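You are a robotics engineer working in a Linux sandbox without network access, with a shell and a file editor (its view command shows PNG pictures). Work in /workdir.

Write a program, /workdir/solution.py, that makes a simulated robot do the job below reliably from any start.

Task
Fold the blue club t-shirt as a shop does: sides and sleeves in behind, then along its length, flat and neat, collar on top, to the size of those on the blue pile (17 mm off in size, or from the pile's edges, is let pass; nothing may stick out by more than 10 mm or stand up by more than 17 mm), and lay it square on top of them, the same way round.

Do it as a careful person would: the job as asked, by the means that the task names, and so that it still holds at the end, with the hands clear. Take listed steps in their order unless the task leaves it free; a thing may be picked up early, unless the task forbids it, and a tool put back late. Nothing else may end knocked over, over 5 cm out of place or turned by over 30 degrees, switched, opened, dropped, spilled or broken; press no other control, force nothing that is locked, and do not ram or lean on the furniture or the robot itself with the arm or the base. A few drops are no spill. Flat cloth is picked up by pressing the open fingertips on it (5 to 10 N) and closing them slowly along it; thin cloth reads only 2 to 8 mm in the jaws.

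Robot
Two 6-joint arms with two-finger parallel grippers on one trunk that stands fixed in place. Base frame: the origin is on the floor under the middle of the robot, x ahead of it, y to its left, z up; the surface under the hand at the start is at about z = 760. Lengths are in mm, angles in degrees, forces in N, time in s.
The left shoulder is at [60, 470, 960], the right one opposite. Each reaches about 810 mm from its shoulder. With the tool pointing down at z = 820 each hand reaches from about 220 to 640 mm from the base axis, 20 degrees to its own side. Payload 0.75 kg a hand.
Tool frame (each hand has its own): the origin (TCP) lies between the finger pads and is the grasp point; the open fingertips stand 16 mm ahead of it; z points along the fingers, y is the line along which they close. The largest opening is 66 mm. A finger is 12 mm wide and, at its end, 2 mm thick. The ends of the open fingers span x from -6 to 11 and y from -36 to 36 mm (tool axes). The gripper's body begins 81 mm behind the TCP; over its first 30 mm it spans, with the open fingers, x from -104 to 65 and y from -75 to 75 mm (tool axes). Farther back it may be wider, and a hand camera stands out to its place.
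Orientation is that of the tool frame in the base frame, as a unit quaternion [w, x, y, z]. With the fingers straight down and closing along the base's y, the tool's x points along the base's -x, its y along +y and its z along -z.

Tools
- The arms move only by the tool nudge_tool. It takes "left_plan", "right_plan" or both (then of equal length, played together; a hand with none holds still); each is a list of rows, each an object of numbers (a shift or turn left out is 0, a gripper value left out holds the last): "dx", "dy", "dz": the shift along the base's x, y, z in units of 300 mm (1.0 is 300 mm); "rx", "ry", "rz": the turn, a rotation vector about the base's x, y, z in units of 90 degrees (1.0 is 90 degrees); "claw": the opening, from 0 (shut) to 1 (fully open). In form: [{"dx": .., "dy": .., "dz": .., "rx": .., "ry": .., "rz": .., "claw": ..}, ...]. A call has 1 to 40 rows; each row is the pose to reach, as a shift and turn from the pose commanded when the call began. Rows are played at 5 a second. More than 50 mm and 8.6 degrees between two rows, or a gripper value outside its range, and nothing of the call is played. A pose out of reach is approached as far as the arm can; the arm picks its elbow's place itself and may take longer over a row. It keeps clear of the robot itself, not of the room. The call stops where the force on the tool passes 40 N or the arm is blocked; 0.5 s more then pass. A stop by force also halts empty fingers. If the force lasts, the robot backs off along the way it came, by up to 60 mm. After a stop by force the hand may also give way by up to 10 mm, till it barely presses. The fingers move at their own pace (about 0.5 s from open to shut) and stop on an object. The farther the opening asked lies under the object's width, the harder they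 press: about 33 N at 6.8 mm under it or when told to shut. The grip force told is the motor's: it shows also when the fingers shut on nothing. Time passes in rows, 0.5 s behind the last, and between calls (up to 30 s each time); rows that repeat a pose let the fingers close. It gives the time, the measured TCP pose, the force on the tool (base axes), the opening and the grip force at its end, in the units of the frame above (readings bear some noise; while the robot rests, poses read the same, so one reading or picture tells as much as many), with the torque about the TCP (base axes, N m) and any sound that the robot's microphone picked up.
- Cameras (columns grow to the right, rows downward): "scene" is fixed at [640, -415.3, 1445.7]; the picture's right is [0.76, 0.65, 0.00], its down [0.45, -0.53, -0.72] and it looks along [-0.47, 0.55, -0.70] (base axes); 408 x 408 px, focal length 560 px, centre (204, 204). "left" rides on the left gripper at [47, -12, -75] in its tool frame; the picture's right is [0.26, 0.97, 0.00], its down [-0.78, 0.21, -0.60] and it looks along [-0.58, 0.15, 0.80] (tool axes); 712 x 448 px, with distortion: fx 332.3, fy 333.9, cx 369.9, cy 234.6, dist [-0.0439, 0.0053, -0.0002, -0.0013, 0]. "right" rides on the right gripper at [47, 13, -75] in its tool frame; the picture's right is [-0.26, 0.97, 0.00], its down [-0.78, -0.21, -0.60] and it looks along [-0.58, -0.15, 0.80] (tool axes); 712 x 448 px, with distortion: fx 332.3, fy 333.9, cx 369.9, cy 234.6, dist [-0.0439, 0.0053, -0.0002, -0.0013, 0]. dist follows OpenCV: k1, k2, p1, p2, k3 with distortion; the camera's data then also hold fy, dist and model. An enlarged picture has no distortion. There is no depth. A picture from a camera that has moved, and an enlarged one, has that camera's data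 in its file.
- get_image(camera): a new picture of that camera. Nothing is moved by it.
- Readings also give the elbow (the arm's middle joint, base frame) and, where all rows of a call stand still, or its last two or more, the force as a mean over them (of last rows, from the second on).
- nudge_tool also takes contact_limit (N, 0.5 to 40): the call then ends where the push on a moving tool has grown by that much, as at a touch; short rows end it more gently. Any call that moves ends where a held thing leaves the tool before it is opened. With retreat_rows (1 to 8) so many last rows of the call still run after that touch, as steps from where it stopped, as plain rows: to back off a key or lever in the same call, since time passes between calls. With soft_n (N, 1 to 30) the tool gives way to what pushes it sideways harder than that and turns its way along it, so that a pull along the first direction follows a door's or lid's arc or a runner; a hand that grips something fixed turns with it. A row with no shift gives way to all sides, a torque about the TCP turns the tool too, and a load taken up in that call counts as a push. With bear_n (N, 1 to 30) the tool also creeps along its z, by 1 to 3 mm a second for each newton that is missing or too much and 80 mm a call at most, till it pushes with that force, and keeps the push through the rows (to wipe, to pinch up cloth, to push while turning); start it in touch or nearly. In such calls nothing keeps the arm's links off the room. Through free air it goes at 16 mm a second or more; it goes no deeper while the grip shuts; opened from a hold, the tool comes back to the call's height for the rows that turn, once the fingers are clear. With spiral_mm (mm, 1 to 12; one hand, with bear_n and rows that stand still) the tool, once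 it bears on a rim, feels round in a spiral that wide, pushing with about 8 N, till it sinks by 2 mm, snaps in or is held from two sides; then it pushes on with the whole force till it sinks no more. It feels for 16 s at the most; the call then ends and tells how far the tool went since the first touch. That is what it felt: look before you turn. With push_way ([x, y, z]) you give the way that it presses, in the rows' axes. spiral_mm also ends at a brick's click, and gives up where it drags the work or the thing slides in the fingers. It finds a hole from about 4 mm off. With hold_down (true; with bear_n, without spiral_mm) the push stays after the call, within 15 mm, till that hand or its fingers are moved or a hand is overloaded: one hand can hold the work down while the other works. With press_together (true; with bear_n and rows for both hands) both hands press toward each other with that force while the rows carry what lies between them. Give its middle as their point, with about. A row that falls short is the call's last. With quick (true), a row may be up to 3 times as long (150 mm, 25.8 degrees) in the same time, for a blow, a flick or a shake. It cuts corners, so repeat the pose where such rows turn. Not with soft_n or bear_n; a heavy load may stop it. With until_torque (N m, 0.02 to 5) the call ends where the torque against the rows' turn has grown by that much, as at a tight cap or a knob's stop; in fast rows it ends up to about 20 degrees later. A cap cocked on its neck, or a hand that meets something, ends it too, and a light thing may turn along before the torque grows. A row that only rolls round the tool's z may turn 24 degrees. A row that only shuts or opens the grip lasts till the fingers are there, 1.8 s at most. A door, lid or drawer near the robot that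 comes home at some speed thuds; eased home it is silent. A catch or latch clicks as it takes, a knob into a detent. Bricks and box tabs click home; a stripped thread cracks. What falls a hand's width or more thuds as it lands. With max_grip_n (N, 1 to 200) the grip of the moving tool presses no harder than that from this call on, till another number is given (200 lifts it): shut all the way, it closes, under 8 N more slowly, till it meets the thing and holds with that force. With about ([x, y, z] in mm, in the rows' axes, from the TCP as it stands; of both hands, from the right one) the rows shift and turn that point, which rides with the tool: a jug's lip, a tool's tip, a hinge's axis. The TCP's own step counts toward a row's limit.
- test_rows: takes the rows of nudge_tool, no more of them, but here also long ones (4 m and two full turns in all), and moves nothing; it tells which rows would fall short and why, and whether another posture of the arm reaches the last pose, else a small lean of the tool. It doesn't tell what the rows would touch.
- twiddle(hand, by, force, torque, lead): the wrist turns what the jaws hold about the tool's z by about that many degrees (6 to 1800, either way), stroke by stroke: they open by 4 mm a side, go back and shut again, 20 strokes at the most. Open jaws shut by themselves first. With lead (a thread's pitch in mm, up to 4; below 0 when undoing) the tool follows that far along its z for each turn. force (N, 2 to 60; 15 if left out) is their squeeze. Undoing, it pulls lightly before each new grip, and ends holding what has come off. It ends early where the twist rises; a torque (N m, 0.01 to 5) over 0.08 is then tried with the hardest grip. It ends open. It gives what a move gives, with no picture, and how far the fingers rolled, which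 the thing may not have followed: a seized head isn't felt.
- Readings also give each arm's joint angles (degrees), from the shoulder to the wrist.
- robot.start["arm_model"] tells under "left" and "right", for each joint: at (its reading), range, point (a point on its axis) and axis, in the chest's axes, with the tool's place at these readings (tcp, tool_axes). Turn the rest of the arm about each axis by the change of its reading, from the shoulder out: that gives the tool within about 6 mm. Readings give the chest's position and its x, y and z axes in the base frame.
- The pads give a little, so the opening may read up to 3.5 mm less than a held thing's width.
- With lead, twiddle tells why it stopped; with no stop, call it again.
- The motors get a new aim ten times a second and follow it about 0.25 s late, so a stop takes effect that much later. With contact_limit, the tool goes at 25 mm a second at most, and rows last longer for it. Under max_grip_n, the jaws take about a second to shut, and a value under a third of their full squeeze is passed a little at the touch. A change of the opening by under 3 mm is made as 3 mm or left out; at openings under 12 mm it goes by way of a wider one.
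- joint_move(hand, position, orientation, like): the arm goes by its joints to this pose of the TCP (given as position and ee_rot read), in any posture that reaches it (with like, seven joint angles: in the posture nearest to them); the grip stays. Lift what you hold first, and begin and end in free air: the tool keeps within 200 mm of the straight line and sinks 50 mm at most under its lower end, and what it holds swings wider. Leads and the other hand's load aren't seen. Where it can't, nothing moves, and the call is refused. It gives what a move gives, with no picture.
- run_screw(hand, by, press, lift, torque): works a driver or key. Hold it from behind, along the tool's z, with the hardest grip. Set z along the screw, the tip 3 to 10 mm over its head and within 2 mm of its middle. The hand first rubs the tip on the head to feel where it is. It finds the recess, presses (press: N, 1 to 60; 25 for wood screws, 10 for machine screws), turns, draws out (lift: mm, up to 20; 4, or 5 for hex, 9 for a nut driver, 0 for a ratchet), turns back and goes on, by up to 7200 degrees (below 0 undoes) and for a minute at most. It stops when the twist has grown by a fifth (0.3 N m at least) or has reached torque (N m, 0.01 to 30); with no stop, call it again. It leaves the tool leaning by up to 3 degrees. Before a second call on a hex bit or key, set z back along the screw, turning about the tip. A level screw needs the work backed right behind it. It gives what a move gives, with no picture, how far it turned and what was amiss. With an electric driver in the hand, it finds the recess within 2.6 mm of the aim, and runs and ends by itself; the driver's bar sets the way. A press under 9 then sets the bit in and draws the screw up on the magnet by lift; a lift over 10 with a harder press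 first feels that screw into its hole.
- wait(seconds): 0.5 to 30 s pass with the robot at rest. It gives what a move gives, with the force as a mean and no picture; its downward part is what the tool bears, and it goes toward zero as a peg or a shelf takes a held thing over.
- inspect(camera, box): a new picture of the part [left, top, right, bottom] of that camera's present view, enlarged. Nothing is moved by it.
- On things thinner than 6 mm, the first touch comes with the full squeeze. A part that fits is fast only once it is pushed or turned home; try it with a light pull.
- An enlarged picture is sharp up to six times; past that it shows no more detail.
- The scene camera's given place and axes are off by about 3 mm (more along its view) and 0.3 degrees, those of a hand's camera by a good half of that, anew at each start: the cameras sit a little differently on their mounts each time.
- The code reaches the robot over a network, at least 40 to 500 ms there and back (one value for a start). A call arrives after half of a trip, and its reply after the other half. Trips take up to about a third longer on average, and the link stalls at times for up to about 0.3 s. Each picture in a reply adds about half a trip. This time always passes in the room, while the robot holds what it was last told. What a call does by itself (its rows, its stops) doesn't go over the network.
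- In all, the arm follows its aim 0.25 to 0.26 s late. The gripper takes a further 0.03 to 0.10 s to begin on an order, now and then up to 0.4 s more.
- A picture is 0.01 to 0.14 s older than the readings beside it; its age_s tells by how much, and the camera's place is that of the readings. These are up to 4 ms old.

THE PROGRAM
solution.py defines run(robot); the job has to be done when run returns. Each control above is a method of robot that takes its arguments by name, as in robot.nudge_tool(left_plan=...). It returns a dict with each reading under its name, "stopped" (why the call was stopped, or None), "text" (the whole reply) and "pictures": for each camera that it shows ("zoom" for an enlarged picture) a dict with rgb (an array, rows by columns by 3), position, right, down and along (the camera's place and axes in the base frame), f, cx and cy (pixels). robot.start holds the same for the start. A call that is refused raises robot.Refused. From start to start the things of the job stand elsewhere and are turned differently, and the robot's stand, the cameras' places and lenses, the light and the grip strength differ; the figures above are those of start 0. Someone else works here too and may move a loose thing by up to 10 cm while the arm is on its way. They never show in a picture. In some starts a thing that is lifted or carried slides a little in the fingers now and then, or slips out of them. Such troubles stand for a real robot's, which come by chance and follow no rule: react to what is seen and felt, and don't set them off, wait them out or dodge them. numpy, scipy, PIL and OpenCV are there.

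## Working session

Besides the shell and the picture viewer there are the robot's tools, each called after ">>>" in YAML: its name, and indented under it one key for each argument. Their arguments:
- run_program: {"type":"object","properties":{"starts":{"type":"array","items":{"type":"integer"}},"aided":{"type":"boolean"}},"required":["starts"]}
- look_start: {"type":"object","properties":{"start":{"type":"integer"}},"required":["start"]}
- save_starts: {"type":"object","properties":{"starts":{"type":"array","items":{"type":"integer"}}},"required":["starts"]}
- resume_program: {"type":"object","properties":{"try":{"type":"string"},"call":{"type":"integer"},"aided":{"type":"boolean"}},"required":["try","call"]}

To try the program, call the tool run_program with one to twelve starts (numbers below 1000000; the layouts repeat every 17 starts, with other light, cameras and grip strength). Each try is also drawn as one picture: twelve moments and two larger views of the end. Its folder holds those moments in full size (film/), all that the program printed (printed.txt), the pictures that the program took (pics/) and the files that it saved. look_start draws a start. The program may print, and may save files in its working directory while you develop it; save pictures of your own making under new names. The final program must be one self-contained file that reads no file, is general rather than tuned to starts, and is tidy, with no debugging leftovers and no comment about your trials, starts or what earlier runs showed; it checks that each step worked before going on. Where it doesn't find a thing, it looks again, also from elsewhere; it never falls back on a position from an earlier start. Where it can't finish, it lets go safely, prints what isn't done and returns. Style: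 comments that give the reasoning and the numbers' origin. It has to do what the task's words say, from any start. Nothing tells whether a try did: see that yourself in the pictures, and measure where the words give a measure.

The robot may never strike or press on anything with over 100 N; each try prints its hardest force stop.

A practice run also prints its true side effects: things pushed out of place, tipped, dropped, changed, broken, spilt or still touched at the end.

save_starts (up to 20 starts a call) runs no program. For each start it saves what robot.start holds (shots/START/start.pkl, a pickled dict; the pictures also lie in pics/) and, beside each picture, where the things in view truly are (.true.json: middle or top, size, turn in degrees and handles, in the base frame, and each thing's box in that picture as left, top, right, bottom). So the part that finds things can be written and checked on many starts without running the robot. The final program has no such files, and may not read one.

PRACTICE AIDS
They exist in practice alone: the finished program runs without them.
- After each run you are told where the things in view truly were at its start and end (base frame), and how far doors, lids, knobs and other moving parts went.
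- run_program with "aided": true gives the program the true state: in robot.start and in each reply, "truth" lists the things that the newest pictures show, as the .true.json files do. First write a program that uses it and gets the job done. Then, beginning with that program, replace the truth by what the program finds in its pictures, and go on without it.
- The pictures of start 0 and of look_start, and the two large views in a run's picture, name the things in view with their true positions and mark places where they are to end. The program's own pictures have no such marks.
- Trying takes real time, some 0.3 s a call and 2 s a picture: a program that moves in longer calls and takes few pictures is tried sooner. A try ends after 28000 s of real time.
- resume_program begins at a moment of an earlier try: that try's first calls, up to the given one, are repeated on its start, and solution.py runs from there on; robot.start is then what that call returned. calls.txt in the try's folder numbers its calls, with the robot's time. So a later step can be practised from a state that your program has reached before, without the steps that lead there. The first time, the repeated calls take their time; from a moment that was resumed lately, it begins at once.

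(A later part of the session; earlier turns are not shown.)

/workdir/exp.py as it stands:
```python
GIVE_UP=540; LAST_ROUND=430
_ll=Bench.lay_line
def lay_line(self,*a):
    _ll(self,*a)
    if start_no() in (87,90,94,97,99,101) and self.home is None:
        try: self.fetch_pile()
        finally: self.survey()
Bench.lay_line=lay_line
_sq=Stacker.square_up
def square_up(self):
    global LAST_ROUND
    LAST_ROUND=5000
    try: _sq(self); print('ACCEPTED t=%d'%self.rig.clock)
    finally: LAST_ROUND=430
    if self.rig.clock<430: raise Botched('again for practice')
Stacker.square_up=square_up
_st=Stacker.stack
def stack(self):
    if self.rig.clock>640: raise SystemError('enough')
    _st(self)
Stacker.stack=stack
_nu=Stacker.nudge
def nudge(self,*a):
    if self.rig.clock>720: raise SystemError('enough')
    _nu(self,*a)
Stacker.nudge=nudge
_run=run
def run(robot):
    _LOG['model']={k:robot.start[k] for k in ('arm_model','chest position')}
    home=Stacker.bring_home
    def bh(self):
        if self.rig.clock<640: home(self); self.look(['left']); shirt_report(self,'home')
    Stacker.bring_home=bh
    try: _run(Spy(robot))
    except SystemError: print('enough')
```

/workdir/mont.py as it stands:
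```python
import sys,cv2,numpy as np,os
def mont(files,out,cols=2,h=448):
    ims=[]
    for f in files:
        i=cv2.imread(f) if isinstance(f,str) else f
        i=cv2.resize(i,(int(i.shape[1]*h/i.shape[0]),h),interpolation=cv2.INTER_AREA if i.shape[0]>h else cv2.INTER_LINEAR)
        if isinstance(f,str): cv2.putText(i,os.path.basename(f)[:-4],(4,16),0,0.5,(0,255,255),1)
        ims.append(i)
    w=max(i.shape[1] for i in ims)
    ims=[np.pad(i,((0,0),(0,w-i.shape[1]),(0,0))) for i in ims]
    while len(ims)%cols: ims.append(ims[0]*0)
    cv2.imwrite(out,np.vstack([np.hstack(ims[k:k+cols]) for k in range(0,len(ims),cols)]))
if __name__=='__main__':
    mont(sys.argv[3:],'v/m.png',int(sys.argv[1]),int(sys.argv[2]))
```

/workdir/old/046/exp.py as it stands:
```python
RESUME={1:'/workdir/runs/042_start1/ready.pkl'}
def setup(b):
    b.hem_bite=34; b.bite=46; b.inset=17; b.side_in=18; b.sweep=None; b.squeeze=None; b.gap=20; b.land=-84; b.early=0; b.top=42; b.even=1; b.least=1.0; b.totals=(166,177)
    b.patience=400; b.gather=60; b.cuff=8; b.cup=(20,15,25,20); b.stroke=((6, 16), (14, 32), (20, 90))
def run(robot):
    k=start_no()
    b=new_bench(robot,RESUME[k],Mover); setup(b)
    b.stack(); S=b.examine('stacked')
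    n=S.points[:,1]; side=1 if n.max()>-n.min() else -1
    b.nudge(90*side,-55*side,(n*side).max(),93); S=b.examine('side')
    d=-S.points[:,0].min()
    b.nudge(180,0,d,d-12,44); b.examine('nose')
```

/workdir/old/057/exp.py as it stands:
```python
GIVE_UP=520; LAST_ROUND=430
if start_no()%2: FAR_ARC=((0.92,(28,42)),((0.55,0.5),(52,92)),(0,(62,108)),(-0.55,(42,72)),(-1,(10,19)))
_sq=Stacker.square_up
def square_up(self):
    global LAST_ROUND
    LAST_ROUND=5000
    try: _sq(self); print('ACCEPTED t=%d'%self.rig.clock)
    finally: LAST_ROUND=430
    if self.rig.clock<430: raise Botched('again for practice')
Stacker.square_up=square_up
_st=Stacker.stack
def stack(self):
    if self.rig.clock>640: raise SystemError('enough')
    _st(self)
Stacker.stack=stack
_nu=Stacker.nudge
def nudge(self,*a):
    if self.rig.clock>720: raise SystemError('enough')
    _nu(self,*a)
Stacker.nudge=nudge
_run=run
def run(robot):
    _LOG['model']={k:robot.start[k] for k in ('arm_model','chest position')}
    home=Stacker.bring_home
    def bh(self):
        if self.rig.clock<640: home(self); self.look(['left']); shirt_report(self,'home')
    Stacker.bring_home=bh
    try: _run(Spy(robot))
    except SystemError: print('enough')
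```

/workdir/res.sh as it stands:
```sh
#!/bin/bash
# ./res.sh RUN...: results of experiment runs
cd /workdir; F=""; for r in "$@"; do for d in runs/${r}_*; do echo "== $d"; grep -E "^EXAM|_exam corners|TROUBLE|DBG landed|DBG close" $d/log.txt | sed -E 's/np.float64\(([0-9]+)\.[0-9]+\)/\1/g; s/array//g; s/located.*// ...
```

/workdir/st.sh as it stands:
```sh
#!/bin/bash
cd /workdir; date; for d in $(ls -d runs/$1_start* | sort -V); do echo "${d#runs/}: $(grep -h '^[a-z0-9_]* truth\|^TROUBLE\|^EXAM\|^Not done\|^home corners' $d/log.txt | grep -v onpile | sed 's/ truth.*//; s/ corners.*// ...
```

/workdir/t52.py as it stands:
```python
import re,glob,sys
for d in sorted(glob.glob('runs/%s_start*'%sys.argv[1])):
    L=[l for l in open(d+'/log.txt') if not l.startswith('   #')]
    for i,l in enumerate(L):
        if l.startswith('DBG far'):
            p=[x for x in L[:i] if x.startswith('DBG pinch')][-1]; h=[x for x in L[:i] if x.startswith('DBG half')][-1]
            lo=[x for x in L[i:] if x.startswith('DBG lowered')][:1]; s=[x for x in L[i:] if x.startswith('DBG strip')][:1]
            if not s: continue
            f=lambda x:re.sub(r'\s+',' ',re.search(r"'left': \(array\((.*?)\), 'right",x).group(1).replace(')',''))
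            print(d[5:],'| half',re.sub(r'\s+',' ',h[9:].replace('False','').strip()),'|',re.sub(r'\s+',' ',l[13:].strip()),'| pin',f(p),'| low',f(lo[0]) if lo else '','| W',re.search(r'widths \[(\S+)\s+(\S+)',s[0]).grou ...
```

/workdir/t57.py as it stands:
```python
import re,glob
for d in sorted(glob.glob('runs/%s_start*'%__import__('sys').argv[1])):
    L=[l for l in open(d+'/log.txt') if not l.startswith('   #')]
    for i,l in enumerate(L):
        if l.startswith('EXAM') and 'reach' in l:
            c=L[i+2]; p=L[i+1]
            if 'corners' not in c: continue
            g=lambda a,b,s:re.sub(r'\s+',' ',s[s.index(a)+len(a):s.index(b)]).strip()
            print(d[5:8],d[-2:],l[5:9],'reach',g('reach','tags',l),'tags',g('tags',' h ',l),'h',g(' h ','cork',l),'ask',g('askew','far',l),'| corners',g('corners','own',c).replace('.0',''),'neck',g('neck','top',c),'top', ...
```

```bash
cd /workdir; mkdir -p old/058; cp src/*.py exp.py old/058/; ./st.sh 058; python3 t52.py 058 | cut -c1-260; python3 t57.py 058 | cut -c1-240; grep -H "ACCEPTED" runs/058*/log.txt
```

```text
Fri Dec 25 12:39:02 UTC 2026
058_start85: 74_line 104_line 137_open 172_line 197_open ('a move was stopped: stopped in row 2 (left hand): the force on the tool passed its limit 232_trouble 262_line 291_line 323_open 363_line 398_open 447_turn 482_strip 514_packet 583_ready ('the fingers got no hold of the cloth') 689_trouble 

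058_start87: 132_line 164_line 202_open 237_open 282_turn 327_turn 379_turn 414_strip 453_packet 467_ready 529_exam home 

058_start89: 56_line 85_line 123_open 160_line 190_open 237_line 271_line 308_open 345_line 376_open 413_line 447_line 481_open 544_turn 599_strip 649_packet 

058_start90: 157_line 189_line 222_open 262_line 289_open 334_turn 368_strip 420_packet 435_ready ('the fingers got no hold of the cloth') 524_trouble 537_ready ('the fingers got no hold of the cloth') Not done: the shirt does not lie folded on the pile as asked (the fingers got no hold of t home 

058_start91: 55_line 90_line 122_open 162_line 195_open 243_turn 286_turn 336_turn 371_strip 405_packet 445_ready 505_exam TROUBLE t=505 Botched('the shirt stands up by 19 mm') Not done: the shirt does not lie folded on the pile as asked (the shirt stands up by 19 mm home 

058_start92: 55_line 85_line 123_open 172_turn 212_strip 253_packet 288_ready 343_exam TROUBLE t=343 Botched("the shirt's size is off the pile's by [-2. 30.] mm") 359_trouble 389_off 432_line 461_line 492_open 532_line 567_open ('the shirt has not come to lie flat') Not done: the shirt does not lie folded on the pile as asked (the shirt has not come to li home 

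058_start94: 95_line 127_line 165_open 212_turn 248_strip 287_packet 299_ready 359_exam TROUBLE t=359 Botched('again for practice') 376_trouble 412_off 459_line 489_line 526_open 567_line 610_open ('the shirt has not come to lie flat') Not done: the shirt does not lie folded on the pile as asked (the shirt has not come to li home 

058_start95: 59_line 88_line 119_open 156_line 189_open 225_line 255_line 293_open 334_line 362_open 400_open 445_turn 490_turn 551_turn ('the shirt has not come to lie flat') Not done: the shirt does not lie folded on the pile as asked (the shirt has not come to li home 

058_start97: 123_line 157_line 199_open 239_open 288_turn 337_turn 391_turn 438_strip ('the sides are not folded in straight') 461_trouble ('the sides are not folded in straight') 485_trouble 526_line 560_open ('the shirt has not come to lie flat') Not done: the shirt does not lie folded on the pile as asked (the shirt has not come to li home 

058_start98: 50_line 80_line 114_open 148_line 175_open 213_line 242_line 267_open 317_turn 366_turn 418_turn 451_strip 493_packet 629_ready 700_exam TROUBLE t=700 Botched('the shirt stands up by 19 mm') Not done: the shirt does not lie folded on the pile as asked (the shirt stands up by 19 mm 

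058_start99: 118_line 149_line 191_open 242_turn 277_strip 312_packet 326_ready 382_exam TROUBLE t=382 Botched("the shirt's print does not lie square as the pile's does") 398_trouble 435_off 497_line ('the cloth is out of 519_trouble 554_line 632_open ('the shirt has not come to lie flat') Not done: the shirt does not lie folded on the pile as asked (the shirt has not come to li home 

058_start101: 127_line 160_line 198_open 253_turn 297_turn 347_turn 399_turn 449_turn 496_turn 554_turn ('the shirt has not come to lie flat') Not done: the shirt does not lie folded on the pile as asked (the shirt has not come to li home 

058_start85 | half 2.5 [397.7 -7.7] 272 [91.7 98.5] 8 | [ 25.3 293.3] [145.8 235. ] fold [91.3 97.5] | pin [ 1.6, -7.1, 5.8], 3.1, -58, 28 | low [ 0.9, 3.3, -2.1], 3.1, -58, 12 | W ('159.', '164.5')
058_start87 | half 3.0 [403.8 -7.1] 267 [91.7 78.7] 3 | [ 29.6 305.3] [149.3 238.8] fold [ 91.3 117.3] | pin [-2.2, -3.6, 7.5], 2.8, -73, 44 | low [-1.8, 1.4, 0.8], 2.8, -73, 16 | W ('166.', '173.5')
058_start89 | half 2.9 [402.8 -11.7] 269 [88. 88.6] 4 | [ 23.5 296. ] [143.5 244. ] fold [ 95. 107.4] | pin [ 2.3, -1.5, 5.8], 2.4, -81, 48 | low [ 4.1, 4.7, -1.2], 2.4, -81, 20 | W ('152.5', '163.5')
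058_start90 | half 2.5 [361.2 -0.8] 277 [68.7 93.2] 8 | [ 18.5 317.1] [145.8 237.1] fold [102. 102.8] | pin [-0. , -0.9, 4.3], 2.6, -83, 24 | low [ 0.1, 4.3, -1. ], 2.6, -82, 8 | W ('145.5', '167.')
058_start91 | half 4.6 [406.7 -11.7] 271 [99.5 98.8] 4 | [ 11.4 297.5] [149.5 224.9] fold [83.5 97.2] | pin [ 0.3, -1.2, 7.5], 2.8, -79, 40 | low [-0.5, 2.1, -2.3], 2.8, -80, 8 | W ('169.', '172.')
058_start92 | half 3.1 [378.8 3.7] 273 [73.8 85.3] 6 | [ 20.1 298.9] [144.3 242.1] fold [102. 110.7] | pin [ 1.9, -1.3, 6.3], 4.5, -72, 28 | low [-0.6, 2.8, 2.5], 2.2, -73, 12 | W ('141.', '155.')
058_start94 | half 2.2 [401.5 -8.9] 271 [91.3 94.5] 3 | [ 24.5 291.5] [137.8 229.3] fold [ 91.7 101.5] | pin [ 2.7, -1.9, 3.9], 3.9, -49, 28 | low [-3.7, 1.4, -0.3], 3.9, -49, 16 | W ('139.5', '141.')
058_start97 | half 3.6 [403. -9.2] 269 [88.2 86.2] 5 | [ 15.6 305.4] [147.4 231.7] fold [ 94.8 109.8] | pin [-1. , -2.8, 4.6], 4.3, -31, 32 | low [-1.4, 3.1, -2.3], 2.9, -31, 16 | W ('128.5', '149.5')
058_start98 | half 2.9 [455.6 10.6] 268 [91.8 82.4] 4 | [ 24.1 283.6] [147.5 223.6] fold [ 91.2 113.6] | pin [ 0.4, -2.7, 8. ], 2.2, -67, 48 | low [0.5, 2.2, 0.9], 2.2, -67, 20 | W ('149.5', '157.')
058_start99 | half 3.0 [400.8 -23.3] 270 [96.7 94.3] 8 | [ 19.2 299.7] [145. 233.8] fold [ 86.3 101.7] | pin [ 2., -5., 9.], 2.8, -75, 44 | low [1.5, 0.7, 3.3], 2.8, -76, 16 | W ('160.', '166.')
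058 87 0529 reach [122. 98. 108. 100.] tags [4. 2. 0. 0.] h 36.0 ask -3.8 | corners [[-104, 85], [-96, -98], [95, -88], [107, 86]] neck [108. -2.7] top 36.0
058 91 0505 reach [118. 98. 112. 88.] tags [4. 2. 0. 0.] h 40.0 ask -1.4 | corners [[-105, 77], [-100, -89], [122, -59], [88, 97]] neck [107.4 -10.3] top 40.0
058 92 0343 reach [100. 112. 124. 106.] tags [0. 0. 8. 0.] h 38.0 ask 1.6 | corners [[-123, 87], [-108, -91], [66, -96], [75, 107]] neck [89.2 13.8] top 36.0
058 94 0359 reach [106. 90. 118. 96.] tags [0. 0. 0. 2.] h 38.0 ask 4.5 | corners [[-101, 84], [-104, -95], [104, -59], [86, 84]] neck [98.2 13.6] top 40.0
058 98 0700 reach [114. 86. 110. 106.] tags [2. 0. 0. 0.] h 40.0 ask -3.8 | corners [[-102, -90], [80, -104], [96, 78], [-102, 80]] neck [99.5 -7.8] top 40.0
058 99 0382 reach [136. 102. 114. 108.] tags [2. 0. 0. 0.] h 36.0 ask 16.9 | corners [[-107, 76], [-89, -87], [136, -45], [109, 99]] neck [113.6 57.4] top 36.0
runs/058_start87/log.txt:ACCEPTED t=529
runs/058_start94/log.txt:ACCEPTED t=359
```

```bash
cd /workdir; cat crop.py; python3 crop.py '*_packet' 058 0 290 -300 30 1.35 4 85 87 89 90 91 92 94 98 99; cp v/m.png v/pk.png; python3 crop.py '*_strip' 058 -10 290 -460 60 1.15 3 85 87 89 90 91 92 94 97 98 99; cp v/m.png v/st.png; ./res.sh 058 2>&1 | grep -v "^==\|TROUBLE" | cut -c1-250 | head -40
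```

```text
# crop.py NAME RUN x0 x1 y0 y1 scale starts... : fine top views, brightened
exec(open('off.py').read())
def fine(V,x0,x1,y0,y1,k=2.0,h=10):
    X,Y=np.meshgrid(np.arange(x1,x0,-1/k),np.arange(y1,y0,-1/k),indexing='ij'); P=np.dstack([X,Y,X*0+TABLE_Z+h]).astype(np.float32)
    tot=0; W=0
    for v in V:
        uv=np.ascontiguousarray(v.project(P),np.float32); c=cv2.remap(v.rgb,uv,None,cv2.INTER_CUBIC); s=cv2.remap(v.clear*255,uv,None,cv2.INTER_LINEAR)>250
        w=s/np.linalg.norm(P-v.place,axis=2)**40*1e100; tot=tot+c*w[...,None]; W=W+w
    im=tot/(W[...,None]+1e-300); b=im[...,2]>1.5*im[...,0]
    g=190/np.percentile(im[...,2][b],90) if b.sum()>100 else 1
    return np.ascontiguousarray(np.clip(im*g,0,255).astype(np.uint8)[...,::-1])
if __name__=='__main__':
    name,run=sys.argv[1:3]; dx0,dx1,y0,y1,k,cols=map(float,sys.argv[3:9]); ims=[]
    for s in sys.argv[9:]:
        s,_,tt=s.partition('@'); fs=sorted(glob.glob(f'runs/{run}_start{s}/{"*"+tt if tt else ""}{name}.views'))
        if not fs: continue
        V,T,e=load(fs[-1]); x1=e['edge']+dx1; im=fine(V,e['edge']+dx0,x1,y0,y1,k)
        if T:
          for j,p in enumerate(corners(T)): cv2.circle(im,(int((y1-p[1])*k),int((x1-p[0])*k)),4,[(0,255,0),(0,255,255),(255,0,255),(255,255,0),(255,255,255)][j],-1)
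        cv2.putText(im,f'{s} {os.path.basename(fs[-1])[:-6]}',(4,18),0,0.6,(0,255,255),2); ims.append(im)
    mont(ims,'v/m.png',int(cols),ims[0].shape[0])
ls: cannot access 'runs/058_start101/*_exam.png': No such file or directory
ls: cannot access 'runs/058_start85/*_exam.png': No such file or directory
DBG landed {'left': (([-91.3,  80.5]), 27, ([ 0.3, -0.3, -0.9]), -86), 'right': (([-67.1, -80.7]), 19, ([ 0.4,  0.1, -0.9]), -81)}
EXAM 0529_exam reach [122.  98. 108. 100.] tags [4. 2. 0. 0.] h 36.0 cork [-54.  14.] askew -3.8 far [45, 7, 0, -13] 
0529_exam corners [[-104.0, 85.0], [-96.0, -98.0], [95.0, -88.0], [107.0, 86.0]] own [[86.0, 44.0], [83.0, -49.0], [24.0, 25.0], [71.0, 32.0]] neck [108.   -2.7] top 36.0
ls: cannot access 'runs/058_start89/*_exam.png': No such file or directory
DBG close 1.6875670688407354 [309.3 109.3 950.1] [424.1 119.  949.9]
ls: cannot access 'runs/058_start90/*_exam.png': No such file or directory
DBG landed {'left': (([-88. ,  71.3]), 25, ([ 0.2, -0.7, -0.7]), -96), 'right': (([-79.3, -76.8]), 18, ([ 0.4,  0.1, -0.9]), -80)}
EXAM 0505_exam reach [118.  98. 112.  88.] tags [4. 2. 0. 0.] h 40.0 cork [-52.  -2.] askew -1.4 far [-32, -59, -11, 4] 
0505_exam corners [[-105.0, 77.0], [-100.0, -89.0], [122.0, -59.0], [88.0, 97.0]] own [[91.0, 65.0], [88.0, -38.0], [33.0, 40.0], [71.0, 30.0]] neck [107.4 -10.3] top 40.0
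DBG landed {'left': (([-101.1,   82.8]), 26, ([ 0.2, -0.3, -0.9]), -87), 'right': (([-82.2, -80.6]), 17, ([ 0.3,  0.1, -0.9]), -78)}
EXAM 0343_exam reach [100. 112. 124. 106.] tags [0. 0. 8. 0.] h 38.0 cork [-78.  14.] askew 1.6 far [22, -41, -75, 20] 
0343_exam corners [[-123.0, 87.0], [-108.0, -91.0], [66.0, -96.0], [75.0, 107.0]] own [[89.0, 60.0], [77.0, -81.0], [-1.0, 34.0], [40.0, 23.0]] neck [89.2 13.8] top 36.0
DBG close 5.9717942022330135 [323.2 116.2 952.4] [433.7 119.3 947.6]
DBG landed {'left': (([-76.4,  72.1]), 24, ([ 0.2, -0.4, -0.9]), -95), 'right': (([-78.7, -76.4]), 20, ([ 0.4,  0. , -0.9]), -82)}
EXAM 0359_exam reach [106.  90. 118.  96.] tags [0. 0. 0. 2.] h 38.0 cork [-64.   6.] askew 4.5 far [-30, 3, 47, -90] 
0359_exam corners [[-101.0, 84.0], [-104.0, -95.0], [104.0, -59.0], [86.0, 84.0]] own [[85.0, -8.0], [69.0, -46.0], [-19.0, 10.0], [30.0, 29.0]] neck [98.2 13.6] top 40.0
ls: cannot access 'runs/058_start95/*_exam.png': No such file or directory
ls: cannot access 'runs/058_start97/*_exam.png': No such file or directory
DBG landed {'left': (([-84.6,  70.5]), 26, ([ 0.1, -0.8, -0.6]), -98), 'right': (([-74.2, -74.4]), 20, ([ 0.4,  0.1, -0.9]), -85)}
EXAM 0700_exam reach [114.  86. 110. 106.] tags [2. 0. 0. 0.] h 40.0 cork [-56.  10.] askew -3.8 far [41, -16, 23, 56] 
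0700_exam corners [[-102.0, -90.0], [80.0, -104.0], [96.0, 78.0], [-102.0, 80.0]] own [[97.0, 5.0], [83.0, -50.0], [2.0, 14.0], [52.0, 32.0]] neck [99.5 -7.8] top 40.0
DBG landed {'left': (([-95.4,  74.7]), 25, ([ 0.2, -0.2, -1. ]), -85), 'right': (([-79.8, -70.8]), 20, ([ 0.3,  0.1, -0.9]), -80)}
EXAM 0382_exam reach [136. 102. 114. 108.] tags [2. 0. 0. 0.] h 36.0 cork [-46.  12.] askew 16.9 far [-34, -24, -46, 42] 
0382_exam corners [[-107.0, 76.0], [-89.0, -87.0], [136.0, -45.0], [109.0, 99.0]] own [[102.0, 59.0], [82.0, -71.0], [107.0, 16.0], [35.0, -21.0]] neck [113.6  57.4] top 36.0
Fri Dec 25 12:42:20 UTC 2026
```

View /workdir/v/st.png

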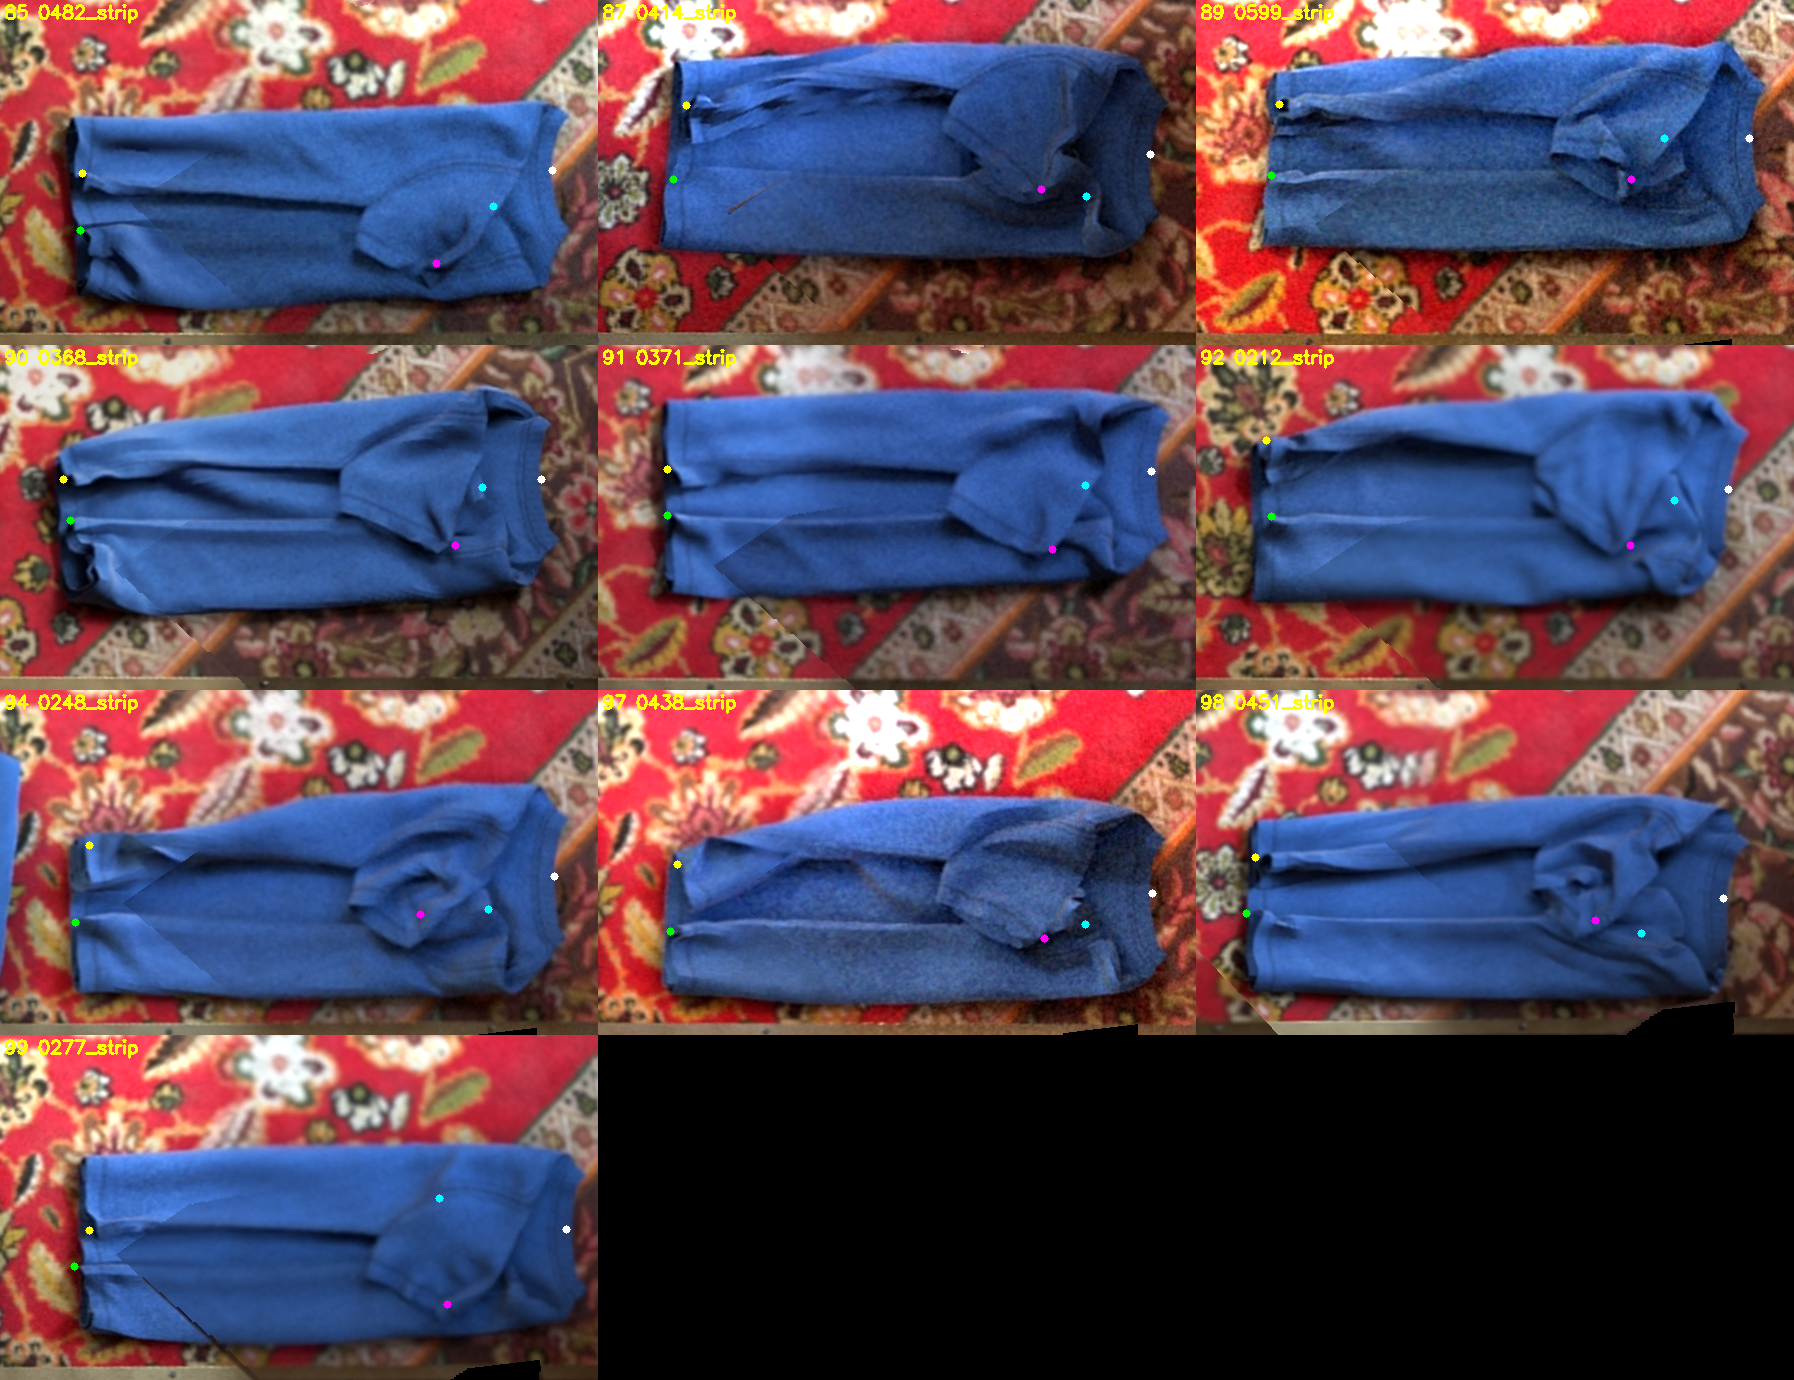

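View /workdir/v/pk.png

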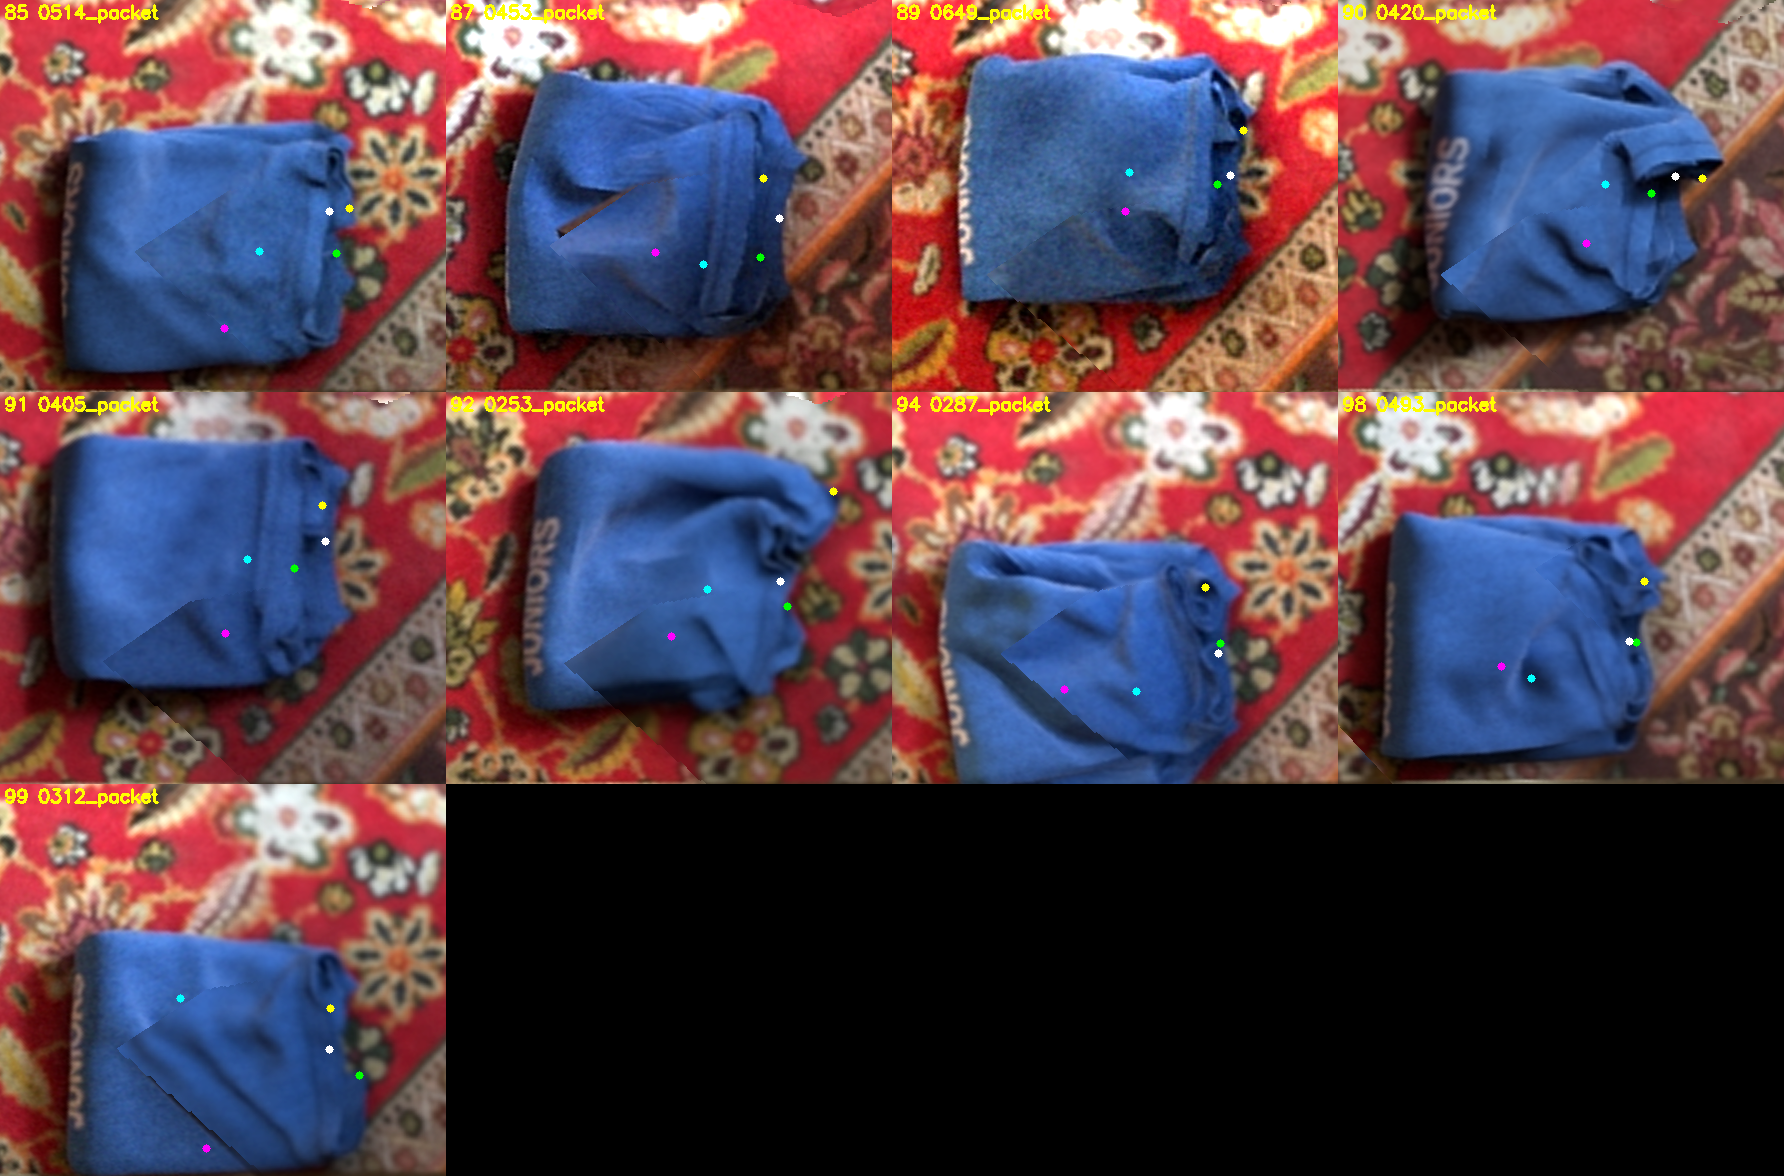

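```bash
cd /workdir; for s in 85 90; do echo "=== $s"; grep -v '^   #' runs/058_start$s/log.txt | grep -v "^state\|pile score\|DBG low" | sed -E 's/np.float64\(([-0-9.]+)\)/\1/g; s/array//g' | awk '/_open truth/{n++} {print}' | tail -n 42 | cut -c1-210; done
```

```text
=== 85
DBG T 5.2 227
DBG side 5.8 -1 False 62
DBG pinch {'right': (([ 0.1, -1.4,  0.2]), 4.0, 7, 0)}
0363_line truth [[441.0, 31.0, 777.0], [516.0, -260.0, 769.0], [411.0, -488.0, 761.0], [457.0, -332.0, 786.0], [470.0, -411.0, 762.0]] top 798.0 open 0.44
DBG pinch {'left': (([-0.3, -0.3,  1.3]), 3.1, -110, 4), 'right': (([ 1.2, -0.4,  2.9]), 3.1, -74, 0)}
0398_open truth [[302.0, 37.0, 770.0], [517.0, -177.0, 761.0], [322.0, -488.0, 785.0], [566.0, -190.0, 765.0], [409.0, -399.0, 762.0]] top 794.0 open 0.47
DBG side 2.6 1 True 304
DBG side 2.6 1 True 304
DBG pinch {'left': (([-0.3, -0.3,  1.2]), 2.8, -56, 0), 'right': (([0.8, 0. , 1.1]), 4.3, -22, 0)}
DBG side hold [  0.5 344.5] [136.7 183.4] [ 12. 364.] lying 304 True
0439_over own [[366, 0, 777], [555, -4, 767], [629, -299, 761], [387, -370, 765], [417, -420, 762]] top 789.0 w [2.5, 4.0]
0447_turn truth [[373.0, -7.0, 776.0], [555.0, -4.0, 767.0], [629.0, -299.0, 761.0], [386.0, -371.0, 766.0], [417.0, -420.0, 762.0]] top 791.0 open 0.75
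DBG half 2.5 False [397.7  -7.7] 272 [91.7 98.5] 8
DBG half 2.5 False [397.7  -7.7] 272 [91.7 98.5] 8
DBG pinch {'left': (([ 1.6, -7.1,  5.8]), 3.1, -58, 28), 'right': (([1.5, 1.1, 4.1]), 3.1, 87, 24)}
DBG far hold [ 25.3 293.3] [145.8 235. ] fold [91.3 97.5]
0482_strip truth [[382.0, -10.0, 776.0], [432.0, -12.0, 777.0], [353.0, -320.0, 791.0], [403.0, -369.0, 766.0], [434.0, -420.0, 762.0]] top 802.0 open 0.47
DBG strip [397.2  -5.3] 272 widths [159.  164.5 173.  167.5 166.  172.  166.5] hem [ 1.5 -0.5 -1.5 -2.  -5.5] collar [405.  412.  417.  426.5 424.  417.5 414.5 414.5 416.5 421.5 429.5]
DBG pinch {'left': (([ 0.6, -5. ,  8.8]), 3.7, 2, 44), 'right': (([-1. ,  0.3,  2.4]), 2.8, 7, 12)}
DBG hem hold [18.5  4.7] [-58.9  66.7] laid [391.2 208.6] 271.61086160546415 top 418.14516129032256
0514_packet truth [[395.0, -219.0, 765.0], [428.0, -229.0, 762.0], [339.0, -136.0, 780.0], [396.0, -162.0, 765.0], [426.0, -214.0, 762.0]] top 801.0 open 0.26
DBG packet [ 399.6 -122.4] -86 width [177.  180.  178.5 178.  177.  169. ] fold [-109.5 -109.  -105.  -101.5  -96.5] collar [ 93.   97.  106.5 106.5 102.  102.   99.  107.  109.5 110.  107.5 105.5 106. ]
DBG pile [587.1 173.9 -14.8] [(([590., 170.]), -15.0, 0, 791.0), (([606., 210.]), 0.0, 0, 770.0)]
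DBG pushed 180.0 60.0 14.399999999999999 [587.1 173.9 -14.8] done 0.0
DBG pile [547.6 171.8  -8.7] [(([545., 170.]), -8.0, 0, 791.0), (([574., 217.]), 4.0, 0, 770.0)]
DBG pushed 180.0 130.0 7.8 [418.1 182.7  -0.9] done 1.0
DBG pile [397.2 175.7   5.7] [(([392., 173.]), 6.0, 0, 791.0), (([416., 224.]), 14.0, 0, 770.0)]
0583_ready truth [[395.0, -219.0, 765.0], [428.0, -229.0, 762.0], [339.0, -136.0, 780.0], [396.0, -162.0, 765.0], [426.0, -214.0, 762.0]] top 801.0 open 0.26
DBG packet [ 399.5 -121.7] -86 width [176.5 180.  178.5 178.5 177.  170. ] fold [-108.5 -108.  -104.5 -101.   -96. ] collar [ 94.   97.  105.  107.5 102.5 103.   99.5 107.5 110.  109.5 108.5 106.  106.5]
DBG spots [[2.0, -74.0], [25.0, 67.0]]
DBG pinch {'left': (([ 2.7, -3.4,  5.4]), 1.9, 4, 28), 'right': (([1.2, 2.6, 6. ]), 7.8, 4, 4)}
DBG packet [ 402. -119.] -87 width [167.5 175.  175.  176.5 176.5 170.5] fold [-102.5 -106.  -106.  -105.  -101. ] collar [ 94.5  98.  110.5 108.5 105.5 104.5  99.   98.  104.5 103.5 104.  103.  105. ]
DBG spots [[7.0, -70.0], [20.0, 64.0]]
DBG pinch {'left': (([ 2.1, -3.3,  6.5]), 2.5, 3, 32), 'right': (([3.9, 0.1, 3.3]), 6.8, 3, 4)}
DBG packet [ 404.1 -120.2] -87 width [164.5 172.  172.  174.  174.  168. ] fold [-104.5 -107.5 -107.5 -104.5  -98. ] collar [ 93.5 101.  109.5 106.5 104.5 103.   96.5  95.5  99.   99.5 100.  102.  105.5]
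DBG spots [[6.0, -69.0], [22.0, 63.0]]
DBG pinch {'left': (([ 2.7, -5.8,  6.6]), 2.8, 3, 32), 'right': (([ 4.9, -1.6,  3.2]), 6.8, 3, 4)}
stack: the fingers got no hold of the cloth
TROUBLE t=668 Trouble('the fingers got no hold of the cloth')
DBG pile [395.6 175.6   4.9] [(([392., 173.]), 6.0, 0, 791.0), (([416., 224.]), 14.0, 0, 770.0)]
0689_trouble truth [[392.0, -211.0, 764.0], [450.0, -211.0, 764.0], [344.0, -130.0, 781.0], [397.0, -164.0, 766.0], [426.0, -215.0, 762.0]] top 801.0 open 0.24
enough
=== 90
DBG hem hold [8.  8.3] [-53.9  57.2] laid [357.2 205.7] 274.9194170459081 top 415.6290322580645
DBG close 1.6875670688407354 [309.3 109.3 950.1] [424.1 119.  949.9]
0420_packet truth [[390.0, -202.0, 763.0], [401.0, -240.0, 762.0], [353.0, -154.0, 779.0], [396.0, -168.0, 766.0], [402.0, -220.0, 762.0]] top 815.0 open 0.24
DBG packet [ 389.3 -123.8] -86 width [160.5 186.  186.  187.  182.5 177. ] fold [-111.5 -107.5  -93.   -85.   -81.5] collar [ 95.  106.  104.  101.5  98.   96.5  97.5 123.5 129.  125.  121.  113.  104.5]
DBG pile [423.5 173.4  -0.4] [(([424., 172.]), -1.0, 0, 791.0), (([433., 169.]), -3.0, 0, 770.0)]
0435_ready truth [[390.0, -202.0, 763.0], [401.0, -240.0, 762.0], [353.0, -154.0, 779.0], [396.0, -168.0, 766.0], [402.0, -220.0, 762.0]] top 815.0 open 0.24
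DBG packet [ 389.2 -122.3] -86 width [159.  186.  186.  185.  182.5 178.5] fold [-111.5 -107.5  -92.   -83.5  -79.5] collar [ 96.5 108.5 105.  102.5 100.   98.   98.5 126.5 130.5 127.  122.5 114.  104. ]
DBG spots [[-13.0, -74.0], [28.0, 71.0]]
DBG pinch {'left': (([0.2, 0.4, 2.6]), 0.0, 4, 20), 'right': (([ 0.1, -0.5,  6.9]), 6.0, 4, 4)}
DBG packet [ 389.6 -134.3] -86 width [185.  189.  190.5 190.5 183.5 163.5] fold [-107.5 -109.  -103.5  -85.   -94.5] collar [ 84.   95.5  93.   90.5  87.   86.   85.5  87.5 105.5 118.  120.  115.   98. ]
DBG spots [[-2.0, -78.0], [23.0, 69.0]]
DBG pinch {'left': (([ 2.3, -2.3,  3.8]), 2.4, 4, 20), 'right': (([ 6.8, -1.3,  5.6]), 6.2, 4, 0)}
DBG packet [ 390.2 -134.4] -88 width [179.5 186.  190.  190.  185.5 168.5] fold [-112.  -110.5  -99.5  -92.   -95. ] collar [ 83.5  95.5  97.   91.5  89.   86.5  86.   85.5  87.5 102.5 111.  111.  102.5]
DBG spots [[-2.0, -76.0], [23.0, 66.0]]
DBG pinch {'left': (([ 2. , -2.7,  3.5]), 0.0, 2, 20), 'right': (([ 3.8, -0.8,  5.7]), 6.0, 2, 4)}
stack: the fingers got no hold of the cloth
TROUBLE t=504 Trouble('the fingers got no hold of the cloth')
DBG pile [423.5 173.3  -0.4] [(([424., 172.]), -1.0, 0, 791.0), (([433., 169.]), -3.0, 0, 770.0)]
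0524_trouble truth [[384.0, -200.0, 763.0], [434.0, -239.0, 762.0], [354.0, -152.0, 781.0], [397.0, -170.0, 766.0], [402.0, -220.0, 762.0]] top 811.0 open 0.24
DBG packet [ 390.9 -134. ] -87 width [180.  185.5 190.  190.  190.  168. ] fold [-107.5 -107.5 -104.   -94.   -96. ] collar [ 84.5  95.5  96.   90.   87.5  85.   85.5  86.   86.5  90.5 105.5 107.5 105. ]
DBG pile [423.5 173.3  -0.4] [(([424., 172.]), -1.0, 0, 791.0), (([433., 169.]), -3.0, 0, 770.0)]
0537_ready truth [[384.0, -200.0, 763.0], [434.0, -239.0, 762.0], [354.0, -152.0, 781.0], [397.0, -170.0, 766.0], [402.0, -220.0, 762.0]] top 811.0 open 0.24
DBG packet [ 390.6 -133.1] -87 width [177.  185.5 190.  190.  187.5 170.5] fold [-103.5 -108.  -104.   -96.   -96.5] collar [ 85.5  98.   96.5  92.5  90.   87.5  88.   88.5  89.   93.  108.  108.5 106. ]
DBG spots [[3.0, -75.0], [24.0, 67.0]]
DBG pinch {'left': (([ 1.5, -3. ,  2.8]), 0.0, 3, 20), 'right': (([ 3.7, -1.3,  6.6]), 6.0, 3, 4)}
DBG packet [ 391.2 -131.6] -89 width [173.  184.  189.  190.  188.5 174. ] fold [-104.  -106.  -103.5  -94.   -96.5] collar [ 88.  100.  101.   95.   92.5  89.   89.5  89.5  90.   91.5 103.5 107.  107. ]
DBG spots [[4.0, -73.0], [23.0, 66.0]]
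DBG pinch {'left': (([0.7, 0.1, 4.8]), 1.7, 1, 24), 'right': (([ 1.9, -0.8,  5.7]), 7.2, 1, 0)}
DBG packet [ 391.9 -128.5] -89 width [172.  181.  188.5 190.  190.  178. ] fold [ -99.5 -105.5 -105.   -95.5  -94.5] collar [ 92.  103.5 104.   98.   95.5  92.5  92.5  92.5  93.   94.5  98.5 106.5 105. ]
DBG spots [[8.0, -73.0], [25.0, 65.0]]
DBG pinch {'left': (([ 3.4, -3.8,  4.6]), 1.7, 1, 24), 'right': (([4.6, 1.3, 5.8]), 6.2, 1, 0)}
stack: the fingers got no hold of the cloth
TROUBLE t=617 Trouble('the fingers got no hold of the cloth')
Not done: the shirt does not lie folded on the pile as asked (the fingers got no hold of the cloth).
DBG pushed 0.0 50.0 -12.0 [473.2 167.7 -12.4] done 1.0
DBG pile [466.8 167.4 -10. ] [(([468., 165.]), -11.0, 0, 791.0), (([472., 159.]), -12.0, 0, 770.0)]
DBG pushed 90.0 30.0 -1.7999999999999998 [472.5 196.8 -11.8] done 1.0
DBG pile [470.  193.1  -8.5] [(([471., 191.]), -9.0, 0, 791.0), (([476., 183.]), -11.0, 0, 770.0)]
DBG pushed 90.0 260.0 15.6 [473.  453.1   7.1] done 1.0
DBG pile [477.7 462.2  11. ] [(([478., 463.]), 10.0, 0, 791.0), (([483., 466.]), 10.0, 0, 770.0)]
home pile [(([478., 463.]), 10.0, 0, 791.0), (([483., 466.]), 10.0, 0, 770.0)] seen [477.7 462.2  11. ] home [491.6 454.3   4.4]
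home corners [[-241.0, -468.0], [-285.0, -634.0], [-133.0, -677.0], [-85.0, -500.0]] own [[-210.0, -637.0], [-153.0, -675.0], [-227.0, -583.0], [-189.0, -609.0]] neck [-194.6 -660.2] top 10.0
```

```bash
cd /workdir; for d in runs/058_start*; do echo "$d"; grep -v '^   #' $d/log.txt | grep "DBG side hold\|DBG half" | sed -E 's/DBG side hold/  H/; s/DBG half/      ->/; s/ +/ /g' | awk '{ if ($1=="H") printf "\n%s", $0; else if (p!=$0) printf " %s", $0; p=$0}' | cut -c1-200; echo; done
```

```text
runs/058_start101

 H [ -0.2 345.3] [123.1 184.1] [ 12. 364.] lying 315 True  -> 4.1 False [383.4 -6.3] 276 [ 94.7 111.5] 8
 H [ 7.4 344.2] [137.5 182.1] [ 12. 364.] lying 274 False
 H [ 6.9 342.6] [151. 182.8] [ 12. 364.] lying 272 True  -> 4.4 False [366.1 -8.2] 276 [58.4 93.5] 6
 H [ 36.5 342.5] [156.9 184.5] [ 12. 358.] lying 276 False
 H [ 4.7 343.2] [149.7 181.7] [ 12. 364.] lying 271 True  -> 5.0 False [381.2 -7.2] 272 [73.5 86.2] 3
 H [ 23.8 344.3] [139.6 182.4] [ 12. 364.] lying 272 False
 H [ 1.2 345.1] [155.8 182.8] [ 12. 364.] lying 276 True  -> 5.4 False [398.2 1.6] 269 [96.3 90.4] 5

runs/058_start85

 H [ 0.5 344.5] [136.7 183.4] [ 12. 364.] lying 304 True  -> 2.5 False [397.7 -7.7] 272 [91.7 98.5] 8

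runs/058_start87

 H [ 30.9 342.3] [148.2 183.4] [ 12. 363.5] lying 318 True  -> 7.7 False [303.9 -49.4] 291 [ 40.6 101.5] 66
 H [ 26.6 344.7] [ 74.5 184.4] [ 12. 364.] lying 274 False
 H [ 20.3 345.1] [159.3 183.7] [ 12. 364.] lying 267 True  -> 3.0 False [403.8 -7.1] 267 [91.7 78.7] 3

runs/058_start89

 H [ 16.1 342.9] [131.4 186.7] [ 12. 364.] lying 314 True  -> 2.9 False [402.8 -11.7] 269 [88. 88.6] 4

runs/058_start90

 H [ 9. 341.1] [137.2 183.6] [ 12. 364.] lying 322 True  -> 2.5 False [361.2 -0.8] 277 [68.7 93.2] 8

runs/058_start91

 H [ 16.4 344.1] [136.4 180.6] [ 12. 364.] lying 317 True  -> 4.8 False [351.6 -29.8] 283 [ 51. 119.5] 14
 H [ 2. 342.2] [ 96.4 183.3] [ 12. 364.] lying 271 False
 H [ 1.6 342.7] [149.9 182.9] [ 12. 364.] lying 270 True  -> 4.6 False [406.7 -11.7] 271 [99.5 98.8] 4

runs/058_start92

 H [ 29.3 344.6] [113. 182.3] [ 12. 364.] lying 314 True  -> 3.1 False [378.8 3.7] 273 [73.8 85.3] 6

runs/058_start94

 H [ 4.6 344.3] [116.4 184.8] [ 12. 364.] lying 311 True  -> 2.2 False [401.5 -8.9] 271 [91.3 94.5] 3

runs/058_start95

 H [ 31.8 345. ] [150.8 186.3] [ 12. 364.] lying 320 False
 H [ 4.8 345.5] [112.2 183. ] [ 12. 364.] lying 268 False
 H [ 3.4 344.3] [152.8 184.5] [ 12. 364.] lying 269 True  -> 5.5 False [393.5 -8.7] 269 [77.7 76.9] 3

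runs/058_start97

 H [ 71.9 342.3] [176.1 184.5] [ 12. 322.4] lying 321 False
 H [ 12.8 342.4] [102.9 182.8] [ 12. 364.] lying 262 False
 H [ 7. 345.5] [145.5 181.8] [ 12. 364.] lying 269 True  -> 3.6 False [403. -9.2] 269 [88.2 86.2] 5

runs/058_start98

 H [ 40.2 346.6] [166. 184.3] [ 12. 358.4] lying 321 True  -> 4.2 False [458.4 3.1] 263 [101.6 56.6] 5
 H [ 29.8 344.5] [143.6 181.5] [ 12. 364.] lying 263 False
 H [ 10.8 343.1] [154.8 185.6] [ 12. 364.] lying 272 True  -> 2.9 False [455.6 10.6] 268 [91.8 82.4] 4

runs/058_start99

 H [ -0.4 344.2] [114. 183.] [ 12. 364.] lying 313 True  -> 3.0 False [400.8 -23.3] 270 [96.7 94.3] 8
```

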